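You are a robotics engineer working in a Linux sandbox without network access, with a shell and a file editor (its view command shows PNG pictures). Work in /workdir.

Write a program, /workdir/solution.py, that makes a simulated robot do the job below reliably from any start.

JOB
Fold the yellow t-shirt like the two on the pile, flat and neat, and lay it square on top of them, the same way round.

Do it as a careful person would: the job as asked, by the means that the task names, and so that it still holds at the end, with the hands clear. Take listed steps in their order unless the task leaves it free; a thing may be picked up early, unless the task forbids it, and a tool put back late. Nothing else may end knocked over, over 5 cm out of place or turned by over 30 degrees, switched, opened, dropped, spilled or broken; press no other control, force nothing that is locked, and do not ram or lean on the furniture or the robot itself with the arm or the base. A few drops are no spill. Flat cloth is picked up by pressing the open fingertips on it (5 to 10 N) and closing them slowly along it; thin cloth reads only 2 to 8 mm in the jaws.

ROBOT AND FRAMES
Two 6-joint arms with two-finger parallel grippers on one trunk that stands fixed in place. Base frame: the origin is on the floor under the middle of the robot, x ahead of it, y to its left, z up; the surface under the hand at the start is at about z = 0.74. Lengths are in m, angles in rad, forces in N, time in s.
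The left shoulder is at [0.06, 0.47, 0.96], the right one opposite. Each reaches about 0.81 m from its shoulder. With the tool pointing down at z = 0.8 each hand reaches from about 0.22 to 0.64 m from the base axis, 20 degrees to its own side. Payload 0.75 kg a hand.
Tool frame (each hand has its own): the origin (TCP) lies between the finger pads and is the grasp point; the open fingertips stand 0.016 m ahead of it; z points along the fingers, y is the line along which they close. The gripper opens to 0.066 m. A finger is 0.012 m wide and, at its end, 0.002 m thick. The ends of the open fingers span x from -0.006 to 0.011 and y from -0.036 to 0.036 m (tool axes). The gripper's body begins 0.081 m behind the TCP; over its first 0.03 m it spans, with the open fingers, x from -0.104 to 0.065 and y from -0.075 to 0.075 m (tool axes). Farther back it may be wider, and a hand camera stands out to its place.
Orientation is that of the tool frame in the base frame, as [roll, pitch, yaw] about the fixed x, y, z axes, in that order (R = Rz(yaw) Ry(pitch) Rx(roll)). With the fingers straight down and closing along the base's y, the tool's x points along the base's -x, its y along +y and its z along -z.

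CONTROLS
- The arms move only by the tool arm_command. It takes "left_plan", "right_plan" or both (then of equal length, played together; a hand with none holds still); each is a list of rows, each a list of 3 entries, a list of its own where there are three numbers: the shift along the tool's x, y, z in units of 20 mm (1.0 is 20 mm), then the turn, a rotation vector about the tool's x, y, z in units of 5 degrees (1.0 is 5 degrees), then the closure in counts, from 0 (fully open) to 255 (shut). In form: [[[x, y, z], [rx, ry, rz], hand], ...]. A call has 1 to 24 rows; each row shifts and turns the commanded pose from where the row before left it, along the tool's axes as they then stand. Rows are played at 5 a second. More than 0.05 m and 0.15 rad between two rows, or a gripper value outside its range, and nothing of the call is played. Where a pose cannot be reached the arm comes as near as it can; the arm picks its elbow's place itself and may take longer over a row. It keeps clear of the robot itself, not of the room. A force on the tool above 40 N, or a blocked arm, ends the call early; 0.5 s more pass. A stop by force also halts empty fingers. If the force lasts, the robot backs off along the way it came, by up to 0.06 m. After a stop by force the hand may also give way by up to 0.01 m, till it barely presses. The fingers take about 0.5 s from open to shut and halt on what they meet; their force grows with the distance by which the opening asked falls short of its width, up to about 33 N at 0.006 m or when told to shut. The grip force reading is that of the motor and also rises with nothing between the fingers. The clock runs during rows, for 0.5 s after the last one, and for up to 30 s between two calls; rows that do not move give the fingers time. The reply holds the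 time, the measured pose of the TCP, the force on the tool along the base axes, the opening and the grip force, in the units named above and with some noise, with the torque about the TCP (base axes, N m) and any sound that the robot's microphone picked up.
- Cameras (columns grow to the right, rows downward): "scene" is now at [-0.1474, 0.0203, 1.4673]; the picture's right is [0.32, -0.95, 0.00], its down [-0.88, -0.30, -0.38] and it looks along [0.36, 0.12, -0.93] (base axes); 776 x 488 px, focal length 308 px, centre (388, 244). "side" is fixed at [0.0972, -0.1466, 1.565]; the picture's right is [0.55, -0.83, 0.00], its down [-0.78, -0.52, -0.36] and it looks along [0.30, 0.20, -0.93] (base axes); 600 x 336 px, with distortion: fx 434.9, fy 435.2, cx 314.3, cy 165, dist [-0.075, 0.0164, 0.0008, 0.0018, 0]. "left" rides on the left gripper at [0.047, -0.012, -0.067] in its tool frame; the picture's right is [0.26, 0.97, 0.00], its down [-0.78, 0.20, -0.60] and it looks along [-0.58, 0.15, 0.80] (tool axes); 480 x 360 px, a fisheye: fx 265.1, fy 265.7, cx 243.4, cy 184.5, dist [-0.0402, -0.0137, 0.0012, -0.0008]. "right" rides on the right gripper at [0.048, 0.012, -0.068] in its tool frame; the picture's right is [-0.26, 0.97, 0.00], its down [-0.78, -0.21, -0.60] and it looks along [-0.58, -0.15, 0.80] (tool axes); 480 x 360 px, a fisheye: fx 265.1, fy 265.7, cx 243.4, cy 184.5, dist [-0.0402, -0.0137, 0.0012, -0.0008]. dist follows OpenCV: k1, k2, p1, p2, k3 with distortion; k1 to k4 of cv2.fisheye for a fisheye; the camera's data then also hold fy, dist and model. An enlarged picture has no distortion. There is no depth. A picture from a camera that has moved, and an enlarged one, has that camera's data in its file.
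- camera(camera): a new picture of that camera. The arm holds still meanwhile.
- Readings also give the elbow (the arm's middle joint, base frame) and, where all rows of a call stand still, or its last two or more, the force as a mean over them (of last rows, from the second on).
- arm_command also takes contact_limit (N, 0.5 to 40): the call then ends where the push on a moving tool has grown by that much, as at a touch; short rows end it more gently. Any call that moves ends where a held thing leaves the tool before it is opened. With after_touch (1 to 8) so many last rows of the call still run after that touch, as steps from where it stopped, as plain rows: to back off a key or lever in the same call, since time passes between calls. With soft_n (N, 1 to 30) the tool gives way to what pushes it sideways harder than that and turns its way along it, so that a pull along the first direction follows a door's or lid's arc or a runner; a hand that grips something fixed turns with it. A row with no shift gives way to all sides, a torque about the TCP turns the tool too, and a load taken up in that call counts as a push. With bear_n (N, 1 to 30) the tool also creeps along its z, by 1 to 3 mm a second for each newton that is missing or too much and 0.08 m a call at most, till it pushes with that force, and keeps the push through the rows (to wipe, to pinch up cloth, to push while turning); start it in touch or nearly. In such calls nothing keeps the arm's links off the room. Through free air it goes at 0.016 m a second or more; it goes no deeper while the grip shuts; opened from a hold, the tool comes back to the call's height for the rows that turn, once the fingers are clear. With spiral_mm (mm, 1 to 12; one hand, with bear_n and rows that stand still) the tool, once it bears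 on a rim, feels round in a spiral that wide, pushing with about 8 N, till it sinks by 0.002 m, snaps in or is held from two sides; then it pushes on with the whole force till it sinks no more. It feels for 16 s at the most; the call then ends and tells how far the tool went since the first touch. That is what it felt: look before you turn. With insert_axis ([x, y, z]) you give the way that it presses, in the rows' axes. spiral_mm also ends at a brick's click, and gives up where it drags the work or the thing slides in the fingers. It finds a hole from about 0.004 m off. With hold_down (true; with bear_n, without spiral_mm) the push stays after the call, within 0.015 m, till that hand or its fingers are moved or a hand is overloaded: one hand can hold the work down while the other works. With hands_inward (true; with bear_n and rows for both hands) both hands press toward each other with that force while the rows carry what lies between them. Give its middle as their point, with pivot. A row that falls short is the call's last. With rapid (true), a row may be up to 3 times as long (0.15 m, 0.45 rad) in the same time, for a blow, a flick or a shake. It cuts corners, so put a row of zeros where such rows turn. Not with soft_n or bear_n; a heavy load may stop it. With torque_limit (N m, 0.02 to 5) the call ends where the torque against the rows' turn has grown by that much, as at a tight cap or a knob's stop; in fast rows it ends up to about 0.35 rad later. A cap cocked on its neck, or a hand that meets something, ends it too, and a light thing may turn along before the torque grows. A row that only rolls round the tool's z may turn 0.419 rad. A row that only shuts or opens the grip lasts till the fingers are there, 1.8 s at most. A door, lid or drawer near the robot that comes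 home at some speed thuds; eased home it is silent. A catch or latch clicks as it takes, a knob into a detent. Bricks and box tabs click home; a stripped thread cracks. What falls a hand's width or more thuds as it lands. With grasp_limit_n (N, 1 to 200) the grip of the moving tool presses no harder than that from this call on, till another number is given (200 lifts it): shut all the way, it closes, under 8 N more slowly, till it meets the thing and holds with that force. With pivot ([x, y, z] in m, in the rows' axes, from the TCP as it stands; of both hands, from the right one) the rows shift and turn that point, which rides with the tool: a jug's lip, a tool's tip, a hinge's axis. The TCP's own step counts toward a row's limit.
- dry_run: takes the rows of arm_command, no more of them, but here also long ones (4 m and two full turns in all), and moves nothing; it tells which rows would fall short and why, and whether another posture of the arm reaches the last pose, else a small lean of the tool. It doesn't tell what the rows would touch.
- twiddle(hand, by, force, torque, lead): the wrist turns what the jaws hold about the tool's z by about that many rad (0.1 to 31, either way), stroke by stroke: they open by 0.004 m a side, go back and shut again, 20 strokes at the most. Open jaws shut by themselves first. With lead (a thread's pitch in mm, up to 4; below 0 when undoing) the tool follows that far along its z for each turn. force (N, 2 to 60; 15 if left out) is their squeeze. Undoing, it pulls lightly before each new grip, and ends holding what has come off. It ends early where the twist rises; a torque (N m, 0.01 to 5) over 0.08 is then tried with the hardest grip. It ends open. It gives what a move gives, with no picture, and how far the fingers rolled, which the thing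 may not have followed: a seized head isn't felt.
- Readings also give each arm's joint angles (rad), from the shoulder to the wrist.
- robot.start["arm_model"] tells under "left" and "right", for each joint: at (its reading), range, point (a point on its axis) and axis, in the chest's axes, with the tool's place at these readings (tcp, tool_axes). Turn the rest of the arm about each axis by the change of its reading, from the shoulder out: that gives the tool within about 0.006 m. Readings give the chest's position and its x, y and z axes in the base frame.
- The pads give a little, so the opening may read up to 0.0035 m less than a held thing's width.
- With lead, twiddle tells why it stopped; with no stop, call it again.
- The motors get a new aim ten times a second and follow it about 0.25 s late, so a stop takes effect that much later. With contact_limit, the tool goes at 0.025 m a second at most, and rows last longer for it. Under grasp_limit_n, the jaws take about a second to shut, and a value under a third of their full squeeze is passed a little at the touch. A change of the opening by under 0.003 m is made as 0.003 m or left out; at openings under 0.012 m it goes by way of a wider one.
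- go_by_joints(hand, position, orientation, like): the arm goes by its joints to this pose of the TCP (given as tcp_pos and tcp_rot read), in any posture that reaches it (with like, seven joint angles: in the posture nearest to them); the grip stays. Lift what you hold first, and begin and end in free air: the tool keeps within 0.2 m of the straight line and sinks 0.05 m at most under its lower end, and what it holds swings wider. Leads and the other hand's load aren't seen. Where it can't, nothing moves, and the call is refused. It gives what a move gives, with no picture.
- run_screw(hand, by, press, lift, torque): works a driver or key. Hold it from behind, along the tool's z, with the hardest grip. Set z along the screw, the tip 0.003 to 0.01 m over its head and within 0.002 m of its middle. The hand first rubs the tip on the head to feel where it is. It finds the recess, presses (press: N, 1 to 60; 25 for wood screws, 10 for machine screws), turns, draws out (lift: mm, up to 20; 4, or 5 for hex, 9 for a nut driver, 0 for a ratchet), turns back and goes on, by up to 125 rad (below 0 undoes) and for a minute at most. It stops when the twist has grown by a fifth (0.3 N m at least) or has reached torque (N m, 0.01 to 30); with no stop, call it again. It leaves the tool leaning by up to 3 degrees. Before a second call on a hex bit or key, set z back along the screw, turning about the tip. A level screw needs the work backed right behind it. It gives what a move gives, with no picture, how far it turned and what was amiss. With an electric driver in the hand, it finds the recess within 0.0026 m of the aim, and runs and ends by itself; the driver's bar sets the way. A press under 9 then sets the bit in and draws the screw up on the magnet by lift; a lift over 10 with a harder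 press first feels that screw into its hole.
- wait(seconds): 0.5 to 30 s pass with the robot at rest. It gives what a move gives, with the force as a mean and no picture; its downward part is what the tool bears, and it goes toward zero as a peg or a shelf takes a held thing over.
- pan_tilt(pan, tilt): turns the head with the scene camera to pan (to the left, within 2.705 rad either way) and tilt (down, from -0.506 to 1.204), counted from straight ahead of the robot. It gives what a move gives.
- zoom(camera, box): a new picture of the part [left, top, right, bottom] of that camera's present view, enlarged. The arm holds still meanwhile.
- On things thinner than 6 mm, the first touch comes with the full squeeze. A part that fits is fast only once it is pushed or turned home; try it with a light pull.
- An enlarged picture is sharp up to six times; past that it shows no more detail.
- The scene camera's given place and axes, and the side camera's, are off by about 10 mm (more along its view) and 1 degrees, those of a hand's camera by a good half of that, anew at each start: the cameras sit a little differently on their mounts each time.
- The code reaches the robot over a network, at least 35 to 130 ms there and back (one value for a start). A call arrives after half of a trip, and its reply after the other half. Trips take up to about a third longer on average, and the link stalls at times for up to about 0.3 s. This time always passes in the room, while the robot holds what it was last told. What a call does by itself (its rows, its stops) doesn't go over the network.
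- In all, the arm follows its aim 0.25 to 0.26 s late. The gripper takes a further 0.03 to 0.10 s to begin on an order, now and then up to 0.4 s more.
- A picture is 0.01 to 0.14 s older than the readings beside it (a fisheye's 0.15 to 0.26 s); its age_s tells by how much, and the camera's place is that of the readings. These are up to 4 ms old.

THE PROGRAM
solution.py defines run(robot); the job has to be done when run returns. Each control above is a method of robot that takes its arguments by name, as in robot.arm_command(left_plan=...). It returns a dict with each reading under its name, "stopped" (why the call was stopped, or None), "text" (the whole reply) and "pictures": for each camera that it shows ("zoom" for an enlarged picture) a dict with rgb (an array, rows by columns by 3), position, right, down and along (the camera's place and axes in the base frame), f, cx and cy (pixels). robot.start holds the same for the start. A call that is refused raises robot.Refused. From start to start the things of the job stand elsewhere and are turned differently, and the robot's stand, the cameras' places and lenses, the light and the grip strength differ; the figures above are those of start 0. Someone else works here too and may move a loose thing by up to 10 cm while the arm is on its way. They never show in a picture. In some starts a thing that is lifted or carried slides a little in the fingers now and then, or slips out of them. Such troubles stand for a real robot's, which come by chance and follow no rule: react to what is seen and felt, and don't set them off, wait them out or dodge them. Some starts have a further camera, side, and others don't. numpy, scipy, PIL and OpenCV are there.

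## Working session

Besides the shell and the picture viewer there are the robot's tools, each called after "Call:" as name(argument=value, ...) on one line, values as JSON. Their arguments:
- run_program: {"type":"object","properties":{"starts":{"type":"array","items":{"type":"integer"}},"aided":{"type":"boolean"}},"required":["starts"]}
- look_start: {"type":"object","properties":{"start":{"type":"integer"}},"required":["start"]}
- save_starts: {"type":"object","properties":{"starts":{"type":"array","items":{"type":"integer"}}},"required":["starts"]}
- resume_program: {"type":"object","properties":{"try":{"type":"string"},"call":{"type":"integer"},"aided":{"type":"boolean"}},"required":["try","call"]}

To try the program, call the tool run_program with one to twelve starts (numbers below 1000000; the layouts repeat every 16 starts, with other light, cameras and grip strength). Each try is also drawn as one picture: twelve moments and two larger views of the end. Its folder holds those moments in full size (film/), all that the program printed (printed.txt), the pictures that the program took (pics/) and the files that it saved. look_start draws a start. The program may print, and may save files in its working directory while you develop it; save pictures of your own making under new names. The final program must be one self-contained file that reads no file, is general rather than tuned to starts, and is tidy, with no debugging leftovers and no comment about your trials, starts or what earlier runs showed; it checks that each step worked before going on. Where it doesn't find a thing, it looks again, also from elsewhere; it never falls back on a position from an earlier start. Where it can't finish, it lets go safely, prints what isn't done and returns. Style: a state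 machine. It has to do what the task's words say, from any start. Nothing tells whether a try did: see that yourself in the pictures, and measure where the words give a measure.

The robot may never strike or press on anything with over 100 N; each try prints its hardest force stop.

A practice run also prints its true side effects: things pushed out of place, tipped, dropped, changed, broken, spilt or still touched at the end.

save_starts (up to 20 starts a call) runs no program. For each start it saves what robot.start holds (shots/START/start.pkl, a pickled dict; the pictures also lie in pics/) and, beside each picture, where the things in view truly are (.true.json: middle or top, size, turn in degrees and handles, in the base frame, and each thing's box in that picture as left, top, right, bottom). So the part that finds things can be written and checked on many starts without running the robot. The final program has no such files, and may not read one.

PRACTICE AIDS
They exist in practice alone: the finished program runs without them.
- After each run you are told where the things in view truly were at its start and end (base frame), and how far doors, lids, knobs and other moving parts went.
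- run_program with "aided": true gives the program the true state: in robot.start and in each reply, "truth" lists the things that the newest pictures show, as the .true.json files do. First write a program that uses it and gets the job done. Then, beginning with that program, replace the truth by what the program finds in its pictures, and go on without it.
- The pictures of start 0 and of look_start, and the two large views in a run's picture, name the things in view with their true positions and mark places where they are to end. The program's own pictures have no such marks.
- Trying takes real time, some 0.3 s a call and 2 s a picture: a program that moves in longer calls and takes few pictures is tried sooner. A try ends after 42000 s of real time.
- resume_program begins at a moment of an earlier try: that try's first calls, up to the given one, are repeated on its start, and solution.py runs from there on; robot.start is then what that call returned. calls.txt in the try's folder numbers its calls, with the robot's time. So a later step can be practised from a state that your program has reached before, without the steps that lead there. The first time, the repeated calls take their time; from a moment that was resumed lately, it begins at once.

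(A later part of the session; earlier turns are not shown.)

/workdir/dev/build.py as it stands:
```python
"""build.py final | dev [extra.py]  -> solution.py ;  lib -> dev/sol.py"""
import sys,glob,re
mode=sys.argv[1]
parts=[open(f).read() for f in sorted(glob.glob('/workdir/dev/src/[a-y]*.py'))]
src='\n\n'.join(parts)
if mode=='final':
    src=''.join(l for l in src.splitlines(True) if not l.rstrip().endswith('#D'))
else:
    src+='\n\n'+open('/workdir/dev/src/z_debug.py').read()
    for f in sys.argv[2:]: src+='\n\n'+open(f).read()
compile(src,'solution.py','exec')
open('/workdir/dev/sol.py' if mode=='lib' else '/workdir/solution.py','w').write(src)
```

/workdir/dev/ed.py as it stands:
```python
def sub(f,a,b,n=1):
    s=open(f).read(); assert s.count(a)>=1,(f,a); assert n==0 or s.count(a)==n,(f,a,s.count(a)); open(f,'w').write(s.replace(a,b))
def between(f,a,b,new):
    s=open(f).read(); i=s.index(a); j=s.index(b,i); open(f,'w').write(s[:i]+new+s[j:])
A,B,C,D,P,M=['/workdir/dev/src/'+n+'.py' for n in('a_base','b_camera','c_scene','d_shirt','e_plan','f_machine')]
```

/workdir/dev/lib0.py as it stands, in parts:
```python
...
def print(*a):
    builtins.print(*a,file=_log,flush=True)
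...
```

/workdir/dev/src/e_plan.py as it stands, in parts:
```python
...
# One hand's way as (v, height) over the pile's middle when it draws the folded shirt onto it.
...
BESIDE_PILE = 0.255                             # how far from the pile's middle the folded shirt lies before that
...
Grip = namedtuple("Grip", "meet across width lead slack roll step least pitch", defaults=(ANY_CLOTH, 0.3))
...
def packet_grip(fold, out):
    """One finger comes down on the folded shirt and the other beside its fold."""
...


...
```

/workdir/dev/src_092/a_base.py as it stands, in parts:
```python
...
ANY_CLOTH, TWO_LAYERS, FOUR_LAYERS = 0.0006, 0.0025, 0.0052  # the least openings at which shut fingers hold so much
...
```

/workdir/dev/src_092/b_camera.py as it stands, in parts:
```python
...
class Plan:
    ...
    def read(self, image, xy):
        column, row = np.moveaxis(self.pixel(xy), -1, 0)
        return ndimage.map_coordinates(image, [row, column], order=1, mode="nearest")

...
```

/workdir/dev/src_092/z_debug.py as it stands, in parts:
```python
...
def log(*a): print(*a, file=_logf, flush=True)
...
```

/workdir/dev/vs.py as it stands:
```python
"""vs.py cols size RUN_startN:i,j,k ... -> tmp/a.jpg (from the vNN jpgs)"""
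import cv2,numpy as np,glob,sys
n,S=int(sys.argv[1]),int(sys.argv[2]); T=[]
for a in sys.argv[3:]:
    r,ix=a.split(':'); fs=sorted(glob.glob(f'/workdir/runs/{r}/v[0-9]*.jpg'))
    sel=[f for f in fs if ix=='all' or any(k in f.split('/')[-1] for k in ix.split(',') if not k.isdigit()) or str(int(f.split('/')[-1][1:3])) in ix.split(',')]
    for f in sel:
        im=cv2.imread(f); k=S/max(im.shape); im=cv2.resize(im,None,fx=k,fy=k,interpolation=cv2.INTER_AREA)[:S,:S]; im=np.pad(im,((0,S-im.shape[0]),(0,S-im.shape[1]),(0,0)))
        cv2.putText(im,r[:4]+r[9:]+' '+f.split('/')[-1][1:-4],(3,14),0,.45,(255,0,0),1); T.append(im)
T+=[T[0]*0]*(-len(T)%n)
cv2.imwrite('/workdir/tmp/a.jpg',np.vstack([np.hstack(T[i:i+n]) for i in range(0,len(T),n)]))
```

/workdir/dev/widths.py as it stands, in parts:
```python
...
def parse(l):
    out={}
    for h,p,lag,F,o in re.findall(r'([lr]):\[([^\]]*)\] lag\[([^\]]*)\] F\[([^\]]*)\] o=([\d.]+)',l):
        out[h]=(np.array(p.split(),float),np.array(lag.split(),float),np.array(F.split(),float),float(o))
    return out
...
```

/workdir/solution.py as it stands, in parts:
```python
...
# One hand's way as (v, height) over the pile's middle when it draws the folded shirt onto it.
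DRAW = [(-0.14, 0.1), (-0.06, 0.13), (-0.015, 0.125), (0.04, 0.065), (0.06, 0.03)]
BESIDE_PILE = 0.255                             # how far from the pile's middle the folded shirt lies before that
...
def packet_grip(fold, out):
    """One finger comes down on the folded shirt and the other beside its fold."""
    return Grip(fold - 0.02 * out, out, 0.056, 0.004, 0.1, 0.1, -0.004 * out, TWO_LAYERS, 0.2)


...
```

```bash
cd /workdir; cut -c1-250 runs/092_start330/log.txt | grep -v "pile ends\|camera" | sed -n '/STATE draw_on/,$p'; python3 dev/vs.py 4 390 092_start330:all
```

```text
STATE draw_on_pile call=122 t=180.6 real=161
   pinch right meet [ 0.464 -0.434] place [ 0.461 -0.431] cost 0.23 fingers [ 0.206  0.082 -0.975] y [-0.732  0.674 -0.098]
  . t=184.4 real=163 n=8 r:[ 0.453 -0.439  0.785] lag[-8 -7  0] F[-5  0  4] o=55.9
  . t=185.9 real=167 n=3 r:[ 0.46  -0.434  0.751] lag[-7 -8  1] F[-7 -2  7] o=55.9
  . t=186.8 real=173 n=1 r:[ 0.462 -0.434  0.747] lag[-5 -8  3] F[-6 -1  8] o=55.6
  . t=187.6 real=179 n=1 r:[ 0.464 -0.434  0.745] lag[-3 -8  4] F[-5 -1 11] o=55.6
   roll right -6.0 T[0.1, 0.49, 0.12]
   depth right 0.0068
  . t=190.3 real=198 n=9 r:[ 0.461 -0.436  0.761] lag[-8 -7 -9] F[ 0  0 -5] o=0.0
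   RETRY ['right']
  . t=193.8 real=218 n=9 r:[ 0.461 -0.433  0.748] lag[-6 -7 -8] F[ 7  0 -8] o=55.9
  . t=194.7 real=224 n=1 r:[ 0.462 -0.434  0.75 ] lag[-5 -8 -6] F[ 9  0 -5] o=55.9
  . t=195.9 real=231 n=3 r:[ 0.465 -0.434  0.75 ] lag[-5 -5  0] F[-1 -1  4] o=55.9
  . t=196.9 real=237 n=1 r:[ 0.466 -0.434  0.746] lag[-4 -6  1] F[-3 -1  7] o=55.6
  . t=197.8 real=243 n=1 r:[ 0.466 -0.435  0.743] lag[-3 -7  3] F[-7 -2 12] o=55.6
   roll right -9.3 T[0.2, 0.48, 0.08]
   depth right 0.0060
  . t=199.3 real=254 n=9 r:[ 0.463 -0.429  0.742] lag[-10   2 -28] F[-2  0  4] o=34.3
   TEXT ['time_s: 199.3', 'stops so far: 1, the hardest at 41 N', 'stopped in row 5 (right hand): the force on the tool passed its limit at 41 N (the readings are from after the stop); the commanded pose is now the measured one']
  . t=206.0 real=304 n=5 r:[ 0.469 -0.431  0.762] lag[-4  0 -8] F[ 2  0 -8] o=2.4
   RETRY ['right']
  . t=209.0 real=328 n=9 r:[ 0.471 -0.431  0.75 ] lag[ 1 -2 -6] F[ 8  1 -7] o=55.9
  . t=209.9 real=331 n=1 r:[ 0.469 -0.43   0.757] lag[ 0 -1  1] F[-8  0  2] o=55.9
  . t=211.2 real=333 n=3 r:[ 0.47  -0.43   0.752] lag[-2  1  2] F[-7  0  4] o=55.9
  . t=212.0 real=336 n=1 r:[ 0.47  -0.431  0.747] lag[-2  1  2] F[-6  0  4] o=55.9
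  . t=212.8 real=340 n=1 r:[ 0.471 -0.431  0.743] lag[-2  1  3] F[-7 -1  5] o=55.9
   roll right -2.6 T[-0.05, 0.25, 0.14]
   depth right 0.0110
  . t=220.7 real=405 n=9 r:[ 0.475 -0.435  0.765] lag[ 0 -1 -5] F[ 9  0 -6] o=3.5
  . t=221.6 real=411 n=1 r:[ 0.469 -0.435  0.802] lag[-7 -1 -8] F[ 0 -1 -7] o=3.5
  . t=225.4 real=439 n=16 r:[ 0.297 -0.278  0.811] lag[ 1 -2  1] F[2 1 5] o=3.5
  . t=227.4 real=455 n=6 r:[ 0.274 -0.261  0.882] lag[ 1 -5 -8] F[ 0  0 -7] o=40.5
STATE flatten call=145 t=227.4 real=455
  . t=228.5 real=455 n=2 l:[0.243 0.499 1.011] lag[ 3 -1  1] F[1 0 0] o=32.1
  . t=229.6 real=456 n=2 r:[ 0.252 -0.319  0.898] lag[ 0 -1 -2] F[6 4 0] o=40.5
  . t=235.1 real=479 n=24 r:[ 0.328 -0.234  0.84 ] lag[ -3  -6 -10] F[-1  0 -7] o=40.5
  . t=239.6 real=496 n=19 r:[ 0.273 -0.296  0.842] lag[-2 -5 -8] F[ 0  0 -8] o=40.5
STATE check_pile call=149 t=239.6 real=496
  . t=241.7 real=497 n=7 l:[0.243 0.499 1.011] lag[ 3 -1  1] F[0 0 0] o=32.1 r:[ 0.241 -0.501  1.002] lag[ 1 -1 -8] F[-3  2 -5] o=32.4
   piles [('folded b', [0.353, -0.329, 0.77], -131.0), ('folded r', [0.364, -0.33, 0.75], -133.0)]
   truth look [[0.449, -0.344, 0.794], [0.408, -0.411, 0.792], [0.385, -0.361, 0.795], [0.407, -0.353, 0.795]] [0.441, -0.404, 0.795] open 0.28 top 0.822 corners [[0.345, -0.225], [0.247, -0.341], [0.419, -0.446], [0.49, -0.314]]
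   TRUE on pile: corners [[-73.0, 74.0], [79.0, 72.0], [45.0, -127.0], [-101.0, -94.0]] centre [ -9. -10.] neck [  -1. -116.] own [[-52.0, -82.0], [26.0, -95.0], [3.0, -45.0], [-17.0, -56.0]] top 0.822 pile [0.353, -0.329, 0.77] -131.0
   result size [0.007 0.006] low [-0.017 -0.012] high [-0.009 -0.006] turn 5.0 out 0.008
   packet edges L [105. 103. 100.  98.  94.  90.  84.  76.] R [74. 75. 75. 74. 73. 74. 75. 77.] ends [[-86, -112, -103], [82, 88, 83]] print [-10. -30.]
   print 0.9432291666666667
STATE finish call=152 t=241.7 real=498
  . t=243.1 real=499 n=2 l:[0.243 0.499 1.011] lag[ 3 -1  1] F[0 0 0] o=32.1 r:[ 0.241 -0.501  1.003] lag[ 1 -1 -7] F[-3  2 -6] o=32.4
```

View /workdir/tmp/a.jpg

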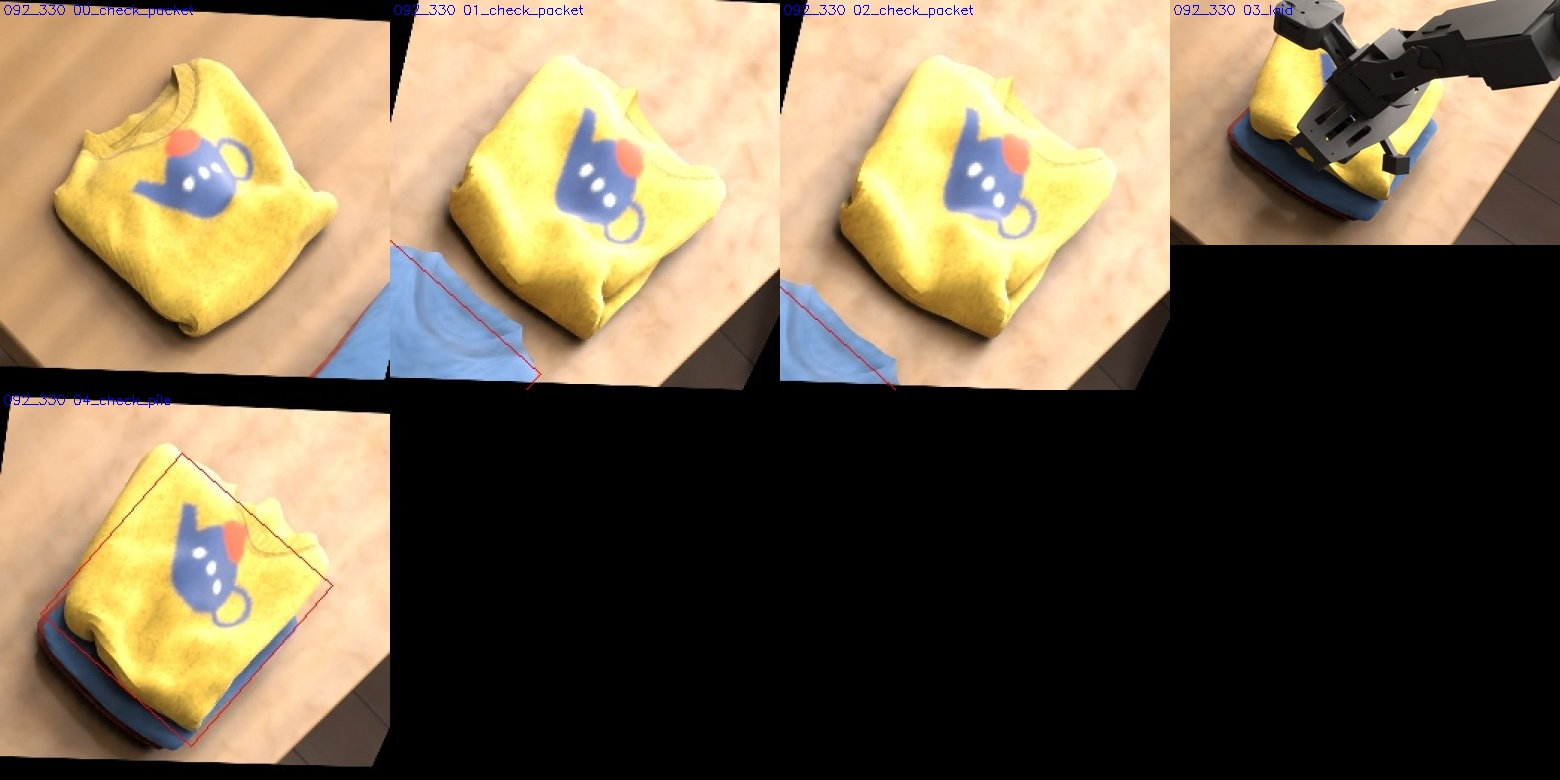

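```bash
cd /workdir/dev; cat > e7.py <<'EOF'
from ed import *
sub(P, "DRAW = [(-0.14, 0.1), (-0.06, 0.13), (-0.015, 0.125), (0.04, 0.065), (0.06, 0.03)]", "DRAW = [(-0.14, 0.1), (-0.06, 0.13), (-0.01, 0.125), (0.05, 0.065), (0.072, 0.03)]")
sub(P, "Grip(fold - 0.02 * out, out, 0.056, 0.004, 0.1, 0.1, -0.004 * out, TWO_LAYERS, 0.2)", "Grip(fold - 0.028 * out, out, 0.056, 0.004, 0.1, 0.0, -0.003 * out, TWO_LAYERS, 0.35)")
EOF
PYTHONPATH=. python3 e7.py; rm -rf src_092; cp -r src src_092
cat > firsts.py <<'EOF'
import glob,re,collections
A=dict(open_heap='O',slide_shirt='S',spread='s',lay_open='l',recover='R',hang_by_ends='E',hang_by_hem='H',hang_by_crease='C',drop_crease='d',tuck_sides='t',hang_by_edge='e',unfold_side='u',take_strip='T',draw_out='D',lay_on_pile='P',fetch_pile='f')
out=collections.defaultdict(list)
for f in sorted(glob.glob('/workdir/runs/0[6-9]*/log.txt')):
    run=f.split('/')[-2]; s=open(f).read()
    if 'STATE survey call=0' not in s or int(run[:3])<64: continue
    seq=''.join(A.get(x,'') for x in re.findall(r'STATE (\w+)',s)); n=int(run.split('start')[1])
    out[n%16].append(f'{run[1:3]}/{n}:'+seq.replace('Osl','O').replace('Esl','E').replace('Ct','C').replace('TP','T').replace('f','').replace('eu','e'))
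for k in sorted(out): print(k,' '.join(out[k]))
EOF
python3 firsts.py
```

```text
0 69/176:OOCT 74/192:OOCT 79/240:OSRRRRR 80/256:OSOCT 80/272:OSOCT 82/288:OSOCeCT 84/304:OSOEEECT 89/320:OSOCT
1 69/177:OCT 74/193:OCT 76/225:OCeHREsRO 79/241:OCeCT 81/273:OHCT 82/289:OHCeCT 84/305:OEEEEEEEEE
2 69/178:OCT 74/194:OCT 78/18:OC 78/2:OC 78/34:OE 79/226:OCT 81/274:OCT 82/290:OCeCeCT 84/306:OCT 89/306:OCT
3 69/179:OCRCRCRCRCRCRCRCR 74/195:OCT 81/275:OCT 82/291:OCeCT 84/307:OCT
4 64/164:OCT 69/180:OCT 74/196:OCT 76/212:OECeCT 81/276:OCT 84/308:OCT
5 64/165:OCT 69/181:OCT 74/197:OCT 76/213:OCeCT 78/21:OC 78/37:OE 78/5:OE 81/277:OCT 82/293:OCeCeCT 84/309:OCT
6 64/166:OCT 69/182:OCT 74/198:OCT 76/214:OCeCT 81/278:OCT 84/310:OCT
7 64/167:OCT 69/183:OCdOOORO 74/199:OCT 76/215:OCeEsROOOO 79/231:OCeCeRRRRRRRRR 81/279:OCeT 82/295:OCeCT 84/311:OCT 89/279:OCT
8 64/168:OCT 69/184:OCT 76/216:OCeCT 81/280:OCT 82/296:OCeCT 84/312:OCT
9 64/169:OCT 69/185:OOCT 76/217:OOCeCT 81/281:OCT 82/297:OSOCeCT 84/313:OCT
10 64/170:OROORORR 69/186: 89/10:OSOCTR 89/26:OSOsROsROESOOSOOER 89/42:OsROsROEREsRE 89/58:OsROsROESOEsRERO 89/74:OSOsROOSOOOOSOOS 89/90:OsROsROESOEsROO
11 64/171:OCT 69/187:OCT 76/219:OCT 81/283:OCT 82/299:OCeCT
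12 64/172:OCT 74/188:OCT 76/220:OCeEROEsRH 81/284:OCT 82/300:OCeRHSHEsROHE 89/316:OCT
13 64/173:OCT 74/189:OCT 76/221:OCeCeCT 81/285:OCT 82/301:OCeCTREsROSOE 89/317:OCT
14 64/174:OOCT 74/190:OOCdECdEC 76/222:OOCeCT 79/238:OSRRRRR 80/254:OSOCT 80/270:OSOCT 82/286:OSOCeCT 84/302:OSOCT
15 64/175:OCT 74/191:OCT 76/223:OCT 79/239:OCT 84/303:OCT 89/319:OCT
```

```bash
cd /workdir/dev && python3 build.py final && cd .. && wc -l solution.py && awk 'length>120' solution.py | wc -l && python3 -m pyflakes solution.py 2>/dev/null | head; diff -r dev/src dev/src_092 && echo same; head -40 solution.py
```

```text
1819 solution.py
0
same
"""Spread a crumpled t-shirt, fold it like the shirts on the pile and lay it on top of them.

The shirt is hung from two far ends till it falls open, and laid face up. Both hands then take it
along one of its two long creases and lay it down in a zigzag, which tucks both sides and sleeves
under. This strip is lifted by its middle, so that it hangs folded in half, and laid on the pile.
A pile that not both hands can reach is slid nearer first, and back at the end; where there is no
room for that, the shirt is folded in half on the table and one hand takes it over. Each step starts
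from a new picture, and each result is measured before the next step begins.
"""
import contextlib
import functools
import itertools
from collections import namedtuple

import cv2
import numpy as np
from scipy import ndimage
from scipy.optimize import least_squares
from scipy.spatial import cKDTree
from scipy.spatial.transform import Rotation
from scipy.stats import siegelslopes

HANDS = ("left", "right")
UP = np.array([0.0, 0.0, 1.0])
TABLE_Z = 0.74
PILE_HEIGHT, PACKET_HEIGHT = 0.04, 0.032     # of the two shirts on the pile, and of a freshly folded one

# The robot.
SHOULDER = {"left": np.array([0.06, 0.47, 0.96]), "right": np.array([0.06, -0.47, 0.96])}
UPPER_ARM, FOREARM = 0.3058, 0.300
LOWEST_UPPER_ARM = np.radians(9.7)
FINGERTIP = np.array([0.002, 0.0, 0.016])       # from the TCP, tool axes
WRIST = np.array([-0.002, 0.0, -0.2157])        # from the fingertip, tool axes
FULL_OPENING = 0.066
ANY_CLOTH, TWO_LAYERS, FOUR_LAYERS = 0.0006, 0.0025, 0.0052  # the least openings at which shut fingers hold so much
DECK_X, DECK_Z = 0.175, 0.84                    # front edge and top of the robot's own deck
STEEPEST_PITCH = 0.8
FARTHEST_ROLLS = (2.0, 2.85)                    # of the forearm and of the hand
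LEAST_WRIST_BEND = 0.17                         # in a straighter wrist these two spin
FASTEST_BEND = 0.22                             # of an elbow in one row; faster, the shoulder lags and the hand dips
```

```bash
cd /workdir; diff -r dev/src_090 dev/src
```

```text
diff -r dev/src_090/d_shirt.py dev/src/d_shirt.py
63c63,64
<         self.shows_print = motif.sum() * plan.cell ** 2 > 1e-4
---
>         self.print_area = motif.sum() * plan.cell ** 2
>         self.shows_print = self.print_area > 1e-4
diff -r dev/src_090/e_plan.py dev/src/e_plan.py
16a17,19
> # One hand's way as (v, height) over the pile's middle when it draws the folded shirt onto it.
> DRAW = [(-0.14, 0.1), (-0.06, 0.13), (-0.01, 0.125), (0.05, 0.065), (0.072, 0.03)]
> BESIDE_PILE = 0.255                             # how far from the pile's middle the folded shirt lies before that
56c59
<     return Grip(fold - 0.02 * out, out, 0.056, 0.004, 0.1, 0.0, -0.004 * out, TWO_LAYERS, 0.5)
---
>     return Grip(fold - 0.028 * out, out, 0.056, 0.004, 0.1, 0.0, -0.003 * out, TWO_LAYERS, 0.35)
234a238,247
> 
> 
> def way_round(pile, packet):
>     """Frames from that of the folded shirt, round the pile, to where its fold faces the pile's collar."""
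>     way, shares = packet.origin - pile.frame.origin, np.linspace(0, 1, 9)
>     bearings = angle_of(way) + shares * wrap(angle_of(-pile.frame.v) - angle_of(way))
>     turns = angle_of(packet.v) + shares * wrap(angle_of(pile.frame.v) - angle_of(packet.v))
>     distances = np.interp(shares, (0, 1), (np.linalg.norm(way), BESIDE_PILE))
>     return [Frame(pile.frame.origin + distance * heading(bearing), heading(turn))
>             for distance, bearing, turn in zip(distances, bearings, turns)]
diff -r dev/src_090/f_machine.py dev/src/f_machine.py
34c34
<         self.shirt = self.frame = self.collar = self.open_sides = self.ends = self.width = None
---
>         self.shirt = self.frame = self.collar = self.open_sides = self.ends = self.width = self.print_area = None
192a193,201
>     def slide(self, hand, path):
>         """Presses the open fingertips on the cloth and takes it along through poses, each given as (place, rot)."""
>         place, rot = path[0]
>         self.arms.move({hand: [Waypoint(at(place, 0.11), rot, 0.06), Waypoint(at(place, 0.045))]})
>         self.touch_down({hand: at(place, 0.0)})
>         level = self.pressing_level(hand) + 0.002
>         self.arms.move({hand: [Waypoint(at(place, level), rot) for place, rot in path]}, 0.08)
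>         self.lift(0.1, [hand])
> 
228c237
<         """The hands at the fold go through (v, height) in a frame; slope is how much too high the first one runs."""
---
>         """The hands at the fold go through (v, height) in a frame; slope is how much too high the left one runs."""
247,248c256,257
<         self.check_hold(self.rots)
<         heights = [self.arms.height(hand) for hand in self.rots]
---
>         self.check_hold()
>         slope = self.arms.height("left") - self.arms.height("right")
250c259
<             self.hold_fold(frame, path[STACK_TOUCH:], 0.15, heights[0] - heights[-1])
---
>             self.hold_fold(frame, path[STACK_TOUCH:], 0.15, slope)
252c261
<             if min(map(self.arms.height, self.rots)) > level + 0.07:
---
>             if min(map(self.arms.height, HANDS)) > level + 0.07:
256,259c265
<         if len(self.rots) == 1:
<             self.let_go(dict.fromkeys(self.rots, frame.v), sweep=0.03, opening=0.04)
<         else:
<             self.let_go({hand: side * frame.u for hand, side in sides_for(frame.v).items()}, sweep=0.045, opening=0.03)
---
>         self.let_go({hand: side * frame.u for hand, side in sides_for(frame.v).items()}, sweep=0.045, opening=0.03)
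488c494
<         self.width, length = box.size
---
>         (self.width, length), self.print_area = box.size, self.shirt.print_area
569,570c575,576
<         self.lay_fold(self.spot, 0.0, self.take_packet)
<         return self.take_packet
---
>         self.lay_fold(self.spot, 0.0, self.check_packet)
>         return self.check_packet
572,573c578,579
<     def take_packet(self):
<         """Takes the folded shirt by the middle of its fold, with the hand that reaches the pile."""
---
>     def check_packet(self):
>         """Measures the folded shirt on the table, and sees whether its fold faces the pile's collar."""
575,577c581,583
<         packet = Box(true_outline(self.shirt.plan, self.shirt.outline, PACKET_HEIGHT), self.spot.v)
<         log("   packet", packet.size, packet.frame.origin, packet.frame.v, "spot", self.spot.origin, self.spot.v)  #D
<         if np.abs(packet.size - self.pile.size).max() > 0.06 or not self.shirt.shows_print:
---
>         packet, pile = Box(true_outline(self.shirt.plan, self.shirt.outline, PACKET_HEIGHT), self.spot.v), self.pile
>         log("   packet", packet.size, pile.frame.local(packet.frame.origin), packet.frame.v, "spot", self.spot.origin, self.spot.v)  #D
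>         if np.abs(packet.size - pile.size).max() > 0.06 or not self.shirt.shows_print:
579,584c585,612
<         frame, hand = packet.frame, nearer_hand(self.pile.frame.origin)
<         fold = frame.world([0.0, self.shirt.end_edge(frame, 1, 0.0)])
<         self.pinch({hand: packet_grip(fold, frame.v)})
<         self.frame, self.span = Frame(fold - (HALF_LENGTH + 0.04) * frame.v, frame.v), 0.0
<         self.rots = {hand: self.arms.aim[hand].rot}
<         return self.lay_on_pile
---
>         self.frame = packet.frame
>         off_place = np.linalg.norm(pile.frame.local(packet.frame.origin) + [0.0, BESIDE_PILE])
>         is_ready = off_place < 0.03 and packet.frame.v @ pile.frame.v > 0.95
>         return self.draw_on_pile if is_ready or self.pushes >= MOST_PUSHES else self.slide_packet
> 
>     def slide_packet(self):
>         """Slides the folded shirt round the pile to that place, under the open fingertips of one hand."""
>         hand, frames = nearer_hand(self.pile.frame.origin), way_round(self.pile, self.frame)
>         lead = 0.03 * unit(frames[0].local(frames[1].origin))
>         middle = frames[len(frames) // 2]
>         yaw = azimuth(hand, middle.origin) - angle_of(middle.v)
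>         self.pushes, self.spot = self.pushes + 1, frames[-1]
>         self.slide(hand, [(frame.world(lead), tool_rotation(yaw + angle_of(frame.v), 0.4)) for frame in frames])
>         return self.check_packet
> 
>     def draw_on_pile(self):
>         """Takes the folded shirt by the middle of its fold and draws it onto the pile; hanging, it would pleat."""
>         pile, hand = self.pile.frame, nearer_hand(self.pile.frame.origin)
>         frame = Frame(self.frame.origin, pile.v)
>         u = np.mean([side * self.shirt.side_edge(frame, side, 0.02, 0.06) for side in SIDES])
>         self.pinch({hand: packet_grip(frame.world([u, self.shirt.end_edge(frame, 1, u)]), frame.v)})
>         self.lift(0.07, [hand])
>         self.arms.move({hand: [Waypoint(at(pile.world([0.0, v]), PILE_HEIGHT + height)) for v, height in DRAW]}, 0.12)
>         keep(self.zoom_on(pile.origin, 0.15, 0.06).rgb, "laid")  #D
>         self.check_hold([hand])
>         self.lookout = self.check_pile
>         self.let_go({hand: pile.v}, sweep=0.03, opening=0.04)
>         return self.flatten
620c648,650
<         if sticking_out > STICKING_TOLERANCE or not self.shirt.shows_print or off_middle > SIZE_TOLERANCE:
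---
>         is_pleated = self.shirt.print_area < 0.8 * self.print_area
>         log('   print', self.shirt.print_area / self.print_area)  #D
>         if sticking_out > STICKING_TOLERANCE or is_pleated or off_middle > SIZE_TOLERANCE:
669,673c699
<         self.arms.move({hand: [Waypoint(at(place, 0.11), rot, 0.06), Waypoint(at(place, 0.045))]})
<         self.touch_down({hand: at(place, 0.0)})
<         level = self.pressing_level(hand) + 0.002
<         self.arms.move({hand: [Waypoint(at(place + share * shift, level)) for share in (0.0, 1.1)]}, 0.08)
<         self.lift(0.1, [hand])
---
>         self.slide(hand, [(place, rot), (place + 1.1 * shift, rot)])
```

```bash
cd /workdir/dev && cat > e8.py <<'EOF'
from ed import *
sub(A, """room for that, the shirt is folded in half on the table and one hand takes it over. Each step starts
from a new picture, and each result is measured before the next step begins.""",
"""room for that, the shirt is folded in half on the table, and one hand slides it round and draws it
onto the pile. Each step starts from a new picture, and each result is measured before the next one.""")
EOF
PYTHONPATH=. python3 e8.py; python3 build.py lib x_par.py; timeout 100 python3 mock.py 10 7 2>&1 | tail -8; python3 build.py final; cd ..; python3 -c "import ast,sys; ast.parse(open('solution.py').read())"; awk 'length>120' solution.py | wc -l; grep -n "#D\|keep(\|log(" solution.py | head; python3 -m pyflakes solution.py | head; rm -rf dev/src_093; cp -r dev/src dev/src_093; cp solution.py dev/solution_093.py
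```

```text
open_heap failed: the shirt lies out of reach
  slide [-0.043  0.025]
The shirt lies folded on the pile.
10 t=173 reach 0.0002 gap -0.010 assess choose open_h spread lay_op assess hang_b stretc tuck_s check_ take_s lay_on check_ slide_ check_ draw_o flatte check_ finish {('pile', 'open_heap', 'right'): np.float64(0.001), ('gap', 'take_strip'): np.float64(0.01)} [0.66 0.07] [-0.82 -0.57]
  shift [-0.039  0.227]
The shirt lies folded on the pile.
7 t=153 reach 0.0001 gap -0.001 lay_op assess hang_b stretc tuck_s check_ fetch_ check_ take_s lay_on flatte check_ finish return finish {('gap', 'take_strip'): np.float64(0.001), ('pile', 'return_pile', 'right'): np.float64(0.012)} [0.65 0.06] [-1.  0.]
0
471:    return np.log(cv2.GaussianBlur(rgb.astype(np.float32), (0, 0), blur) + 8).transpose(2, 0, 1)
python3.13: No module named pyflakes
```

Call:
run_program(starts=[338,339,340,341,342,343,344,345,346,347,348,349])

```text
start 338: the program ran to its end; ended at 114 s after 77 calls; force stops 0; side effects: none; picture: runs/093_start338/film.png
truly, at the start (base frame, m): yellow t-shirt middle [0.468, 0.116, 0.763], its own corners (two of the hem, then the upper outer ends) [[0.377, 0.11, 0.742], [0.437, 0.041, 0.755], [0.509, 0.02, 0.752], [0.449, 0.222, 0.741]], the middle of its top edge [0.568, 0.066, 0.755], 24% lying open; folded blue t-shirt middle [0.538, -0.18, 0.77], turned -74.0 degrees; folded red t-shirt middle [0.541, -0.17, 0.75], turned -77.0 degrees
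truly, at the end (base frame, m): yellow t-shirt middle [0.533, -0.166, 0.795], its own corners (two of the hem, then the upper outer ends) [[0.592, -0.101, 0.786], [0.598, -0.188, 0.794], [0.571, -0.104, 0.803], [0.566, -0.166, 0.799]], the middle of its top edge [0.628, -0.125, 0.778], 29% lying open
The shirt lies folded on the pile.

start 339: the program ran to its end; ended at 106 s after 74 calls; force stops 0; side effects: none; picture: runs/093_start339/film.png
truly, at the start (base frame, m): yellow t-shirt middle [0.335, 0.007, 0.763], its own corners (two of the hem, then the upper outer ends) [[0.244, 0.0, 0.742], [0.305, -0.068, 0.755], [0.377, -0.089, 0.752], [0.315, 0.112, 0.741]], the middle of its top edge [0.436, -0.042, 0.755], 24% lying open; folded blue t-shirt middle [0.345, -0.295, 0.77], turned -80.0 degrees; folded red t-shirt middle [0.35, -0.286, 0.75], turned -83.0 degrees
truly, at the end (base frame, m): yellow t-shirt middle [0.327, -0.299, 0.794], its own corners (two of the hem, then the upper outer ends) [[0.385, -0.24, 0.799], [0.38, -0.311, 0.801], [0.382, -0.261, 0.801], [0.353, -0.314, 0.802]], the middle of its top edge [0.431, -0.283, 0.782], 29% lying open; folded blue t-shirt middle [0.345, -0.295, 0.77], turned -80.0 degrees; folded red t-shirt middle [0.35, -0.286, 0.75], turned -83.0 degrees
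The shirt lies folded on the pile.

start 340: the program ran to its end; ended at 107 s after 73 calls; force stops 0; side effects: none; picture: runs/093_start340/film.png
truly, at the start (base frame, m): yellow t-shirt middle [0.391, -0.001, 0.763], its own corners (two of the hem, then the upper outer ends) [[0.3, -0.007, 0.742], [0.36, -0.076, 0.755], [0.432, -0.097, 0.752], [0.372, 0.105, 0.741]], the middle of its top edge [0.491, -0.052, 0.755], 24% lying open; folded blue t-shirt middle [0.399, -0.245, 0.77], turned -92.0 degrees; folded red t-shirt middle [0.404, -0.24, 0.75], turned -95.0 degrees
truly, at the end (base frame, m): yellow t-shirt middle [0.383, -0.242, 0.797], its own corners (two of the hem, then the upper outer ends) [[0.462, -0.221, 0.789], [0.48, -0.292, 0.793], [0.406, -0.188, 0.805], [0.421, -0.239, 0.796]], the middle of its top edge [0.481, -0.255, 0.788], 26% lying open; folded blue t-shirt middle [0.399, -0.245, 0.77], turned -92.0 degrees; folded red t-shirt middle [0.404, -0.24, 0.75], turned -95.0 degrees
The shirt lies folded on the pile.

start 341: the program ran to its end; ended at 147 s after 95 calls; force stops 0; side effects: none; picture: runs/093_start341/film.png
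truly, at the start (base frame, m): yellow t-shirt middle [0.442, 0.005, 0.763], its own corners (two of the hem, then the upper outer ends) [[0.364, -0.043, 0.742], [0.45, -0.075, 0.755], [0.523, -0.06, 0.751], [0.375, 0.089, 0.741]], the middle of its top edge [0.554, 0.009, 0.755], 24% lying open; folded blue t-shirt middle [0.397, -0.277, 0.77], turned -92.0 degrees; folded red t-shirt middle [0.403, -0.272, 0.75], turned -94.0 degrees
truly, at the end (base frame, m): yellow t-shirt middle [0.403, -0.284, 0.795], its own corners (two of the hem, then the upper outer ends) [[0.488, -0.247, 0.785], [0.45, -0.346, 0.799], [0.438, -0.247, 0.807], [0.435, -0.313, 0.789]], the middle of its top edge [0.501, -0.288, 0.782], 27% lying open; folded blue t-shirt middle [0.405, -0.281, 0.77], turned -89.0 degrees; folded red t-shirt middle [0.413, -0.28, 0.75], turned -90.0 degrees
The shirt lies folded on the pile.

start 342: the program ran to its end; ended at 112 s after 77 calls; force stops 1, the hardest at 50 N; side effects: none; picture: runs/093_start342/film.png
truly, at the start (base frame, m): yellow t-shirt middle [0.414, 0.078, 0.763], its own corners (two of the hem, then the upper outer ends) [[0.341, 0.023, 0.742], [0.429, -0.002, 0.755], [0.501, 0.02, 0.751], [0.341, 0.156, 0.741]], the middle of its top edge [0.526, 0.091, 0.755], 24% lying open; folded blue t-shirt middle [0.403, -0.187, 0.77], turned -103.0 degrees; folded red t-shirt middle [0.407, -0.183, 0.75], turned -106.0 degrees
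truly, at the end (base frame, m): yellow t-shirt middle [0.39, -0.19, 0.795], its own corners (two of the hem, then the upper outer ends) [[0.463, -0.152, 0.787], [0.461, -0.256, 0.791], [0.446, -0.161, 0.803], [0.422, -0.2, 0.788]], the middle of its top edge [0.486, -0.22, 0.782], 30% lying open; folded blue t-shirt middle [0.403, -0.187, 0.77], turned -103.0 degrees
The shirt lies folded on the pile.

start 343: the program ran to its end; ended at 139 s after 90 calls; force stops 1, the hardest at 45 N; side effects: none; picture: runs/093_start343/film.png
truly, at the start (base frame, m): yellow t-shirt middle [0.396, -0.179, 0.763], its own corners (two of the hem, then the upper outer ends) [[0.31, -0.211, 0.742], [0.388, -0.259, 0.755], [0.463, -0.259, 0.752], [0.348, -0.083, 0.741]], the middle of its top edge [0.507, -0.198, 0.755], 24% lying open; folded blue t-shirt middle [0.415, -0.45, 0.77], turned -96.0 degrees; folded red t-shirt middle [0.42, -0.445, 0.75], turned -99.0 degrees
truly, at the end (base frame, m): yellow t-shirt middle [0.42, -0.454, 0.793], its own corners (two of the hem, then the upper outer ends) [[0.475, -0.423, 0.793], [0.478, -0.49, 0.791], [0.48, -0.444, 0.787], [0.482, -0.469, 0.791]], the middle of its top edge [0.522, -0.47, 0.773], 31% lying open; folded blue t-shirt middle [0.42, -0.46, 0.77], turned -91.0 degrees; folded red t-shirt middle [0.425, -0.459, 0.75], turned -93.0 degrees
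The shirt lies folded on the pile.

start 344: the program ran to its end; ended at 138 s after 90 calls; force stops 0; side effects: none; picture: runs/093_start344/film.png
truly, at the start (base frame, m): yellow t-shirt middle [0.36, 0.118, 0.763], its own corners (two of the hem, then the upper outer ends) [[0.277, 0.079, 0.742], [0.359, 0.038, 0.755], [0.434, 0.045, 0.752], [0.302, 0.209, 0.741]], the middle of its top edge [0.472, 0.11, 0.755], 24% lying open; folded blue t-shirt middle [0.418, -0.145, 0.77], turned -108.0 degrees; folded red t-shirt middle [0.422, -0.142, 0.75], turned -111.0 degrees
truly, at the end (base frame, m): yellow t-shirt middle [0.402, -0.148, 0.796], its own corners (two of the hem, then the upper outer ends) [[0.477, -0.151, 0.79], [0.429, -0.226, 0.785], [0.455, -0.128, 0.806], [0.427, -0.177, 0.786]], the middle of its top edge [0.502, -0.191, 0.782], 28% lying open
The shirt lies folded on the pile.

start 345: the program ran to its end; ended at 126 s after 86 calls; force stops 0; side effects: none; picture: runs/093_start345/film.png
truly, at the start (base frame, m): yellow t-shirt middle [0.379, -0.071, 0.763], its own corners (two of the hem, then the upper outer ends) [[0.293, -0.102, 0.742], [0.37, -0.151, 0.755], [0.445, -0.151, 0.752], [0.331, 0.025, 0.741]], the middle of its top edge [0.489, -0.091, 0.755], 24% lying open; folded blue t-shirt middle [0.375, -0.293, 0.77], turned -79.0 degrees; folded red t-shirt middle [0.379, -0.283, 0.75], turned -81.0 degrees
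truly, at the end (base frame, m): yellow t-shirt middle [0.373, -0.296, 0.796], its own corners (two of the hem, then the upper outer ends) [[0.449, -0.245, 0.785], [0.438, -0.333, 0.786], [0.436, -0.299, 0.806], [0.398, -0.293, 0.8]], the middle of its top edge [0.471, -0.281, 0.781], 28% lying open; folded blue t-shirt middle [0.375, -0.293, 0.77], turned -79.0 degrees; folded red t-shirt middle [0.379, -0.283, 0.75], turned -81.0 degrees
open_heap failed: the shirt lies out of reach
The shirt lies folded on the pile.

start 346: the program ran to its end; ended at 311 s after 195 calls; force stops 3, the hardest at 59 N; side effects: none; picture: runs/093_start346/film.png
truly, at the start (base frame, m): yellow t-shirt middle [0.506, -0.108, 0.763], its own corners (two of the hem, then the upper outer ends) [[0.456, -0.032, 0.742], [0.426, -0.118, 0.755], [0.444, -0.191, 0.751], [0.589, -0.039, 0.741]], the middle of its top edge [0.513, -0.22, 0.755], 24% lying open; folded blue t-shirt middle [0.356, -0.332, 0.77], turned -130.0 degrees; folded red t-shirt middle [0.365, -0.331, 0.75], turned -133.0 degrees
truly, at the end (base frame, m): yellow t-shirt middle [0.633, -0.047, 0.749], its own corners (two of the hem, then the upper outer ends) [[0.495, 0.152, 0.73], [0.525, -0.055, 0.756], [0.744, -0.207, 0.748], [0.513, -0.046, 0.741]], the middle of its top edge [0.727, -0.147, 0.741], 37% lying open; folded blue t-shirt middle [0.356, -0.332, 0.77], turned -130.0 degrees; folded red t-shirt middle [0.365, -0.331, 0.75], turned -133.0 degrees
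open_heap failed: the shirt lies out of reach
hang_by_ends failed: the shirt lies out of reach
hang_by_ends failed: the right hand holds no cloth
hang_by_ends failed: the shirt lies out of reach
open_heap failed: the shirt lies out of reach
Not done: the shirt could not be spread flat, so it is not folded.

start 347: the program ran to its end; ended at 144 s after 96 calls; force stops 1, the hardest at 44 N; side effects: none; picture: runs/093_start347/film.png
truly, at the start (base frame, m): yellow t-shirt middle [0.419, 0.001, 0.763], its own corners (two of the hem, then the upper outer ends) [[0.33, 0.018, 0.742], [0.371, -0.063, 0.755], [0.435, -0.102, 0.752], [0.428, 0.108, 0.741]], the middle of its top edge [0.504, -0.073, 0.755], 24% lying open; folded blue t-shirt middle [0.34, -0.284, 0.77], turned -104.0 degrees; folded red t-shirt middle [0.344, -0.281, 0.75], turned -106.0 degrees
truly, at the end (base frame, m): yellow t-shirt middle [0.339, -0.282, 0.794], its own corners (two of the hem, then the upper outer ends) [[0.407, -0.238, 0.785], [0.39, -0.342, 0.791], [0.395, -0.261, 0.799], [0.383, -0.3, 0.792]], the middle of its top edge [0.446, -0.304, 0.781], 31% lying open; folded blue t-shirt middle [0.348, -0.279, 0.77], turned -102.0 degrees; folded red t-shirt middle [0.352, -0.283, 0.75], turned -104.0 degrees
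The shirt lies folded on the pile.

start 348: the program ran to its end; ended at 160 s after 108 calls; force stops 0; side effects: none; picture: runs/093_start348/film.png
truly, at the start (base frame, m): yellow t-shirt middle [0.398, 0.009, 0.763], its own corners (two of the hem, then the upper outer ends) [[0.308, 0.024, 0.742], [0.352, -0.057, 0.755], [0.418, -0.093, 0.752], [0.403, 0.117, 0.741]], the middle of its top edge [0.486, -0.062, 0.755], 24% lying open; folded blue t-shirt middle [0.447, -0.284, 0.77], turned -83.0 degrees; folded red t-shirt middle [0.452, -0.275, 0.75], turned -85.0 degrees
truly, at the end (base frame, m): yellow t-shirt middle [0.439, -0.292, 0.797], its own corners (two of the hem, then the upper outer ends) [[0.522, -0.265, 0.785], [0.523, -0.363, 0.793], [0.443, -0.236, 0.808], [0.501, -0.303, 0.788]], the middle of its top edge [0.52, -0.265, 0.792], 25% lying open; folded blue t-shirt middle [0.448, -0.303, 0.77], turned -79.0 degrees; folded red t-shirt middle [0.453, -0.298, 0.75], turned -81.0 degrees
The shirt lies folded on the pile.

start 349: the program ran to its end; ended at 107 s after 75 calls; force stops 0; side effects: none; picture: runs/093_start349/film.png
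truly, at the start (base frame, m): yellow t-shirt middle [0.327, 0.021, 0.763], its own corners (two of the hem, then the upper outer ends) [[0.236, 0.013, 0.742], [0.298, -0.055, 0.755], [0.37, -0.074, 0.752], [0.305, 0.126, 0.741]], the middle of its top edge [0.429, -0.027, 0.755], 24% lying open; folded blue t-shirt middle [0.348, -0.272, 0.77], turned -72.0 degrees; folded red t-shirt middle [0.351, -0.261, 0.75], turned -75.0 degrees
truly, at the end (base frame, m): yellow t-shirt middle [0.338, -0.274, 0.794], its own corners (two of the hem, then the upper outer ends) [[0.387, -0.182, 0.786], [0.411, -0.301, 0.794], [0.414, -0.255, 0.783], [0.369, -0.292, 0.793]], the middle of its top edge [0.415, -0.214, 0.782], 30% lying open; folded blue t-shirt middle [0.348, -0.272, 0.77], turned -72.0 degrees; folded red t-shirt middle [0.351, -0.261, 0.75], turned -75.0 degrees
Not done: the shirt on the pile is not folded neatly.
```

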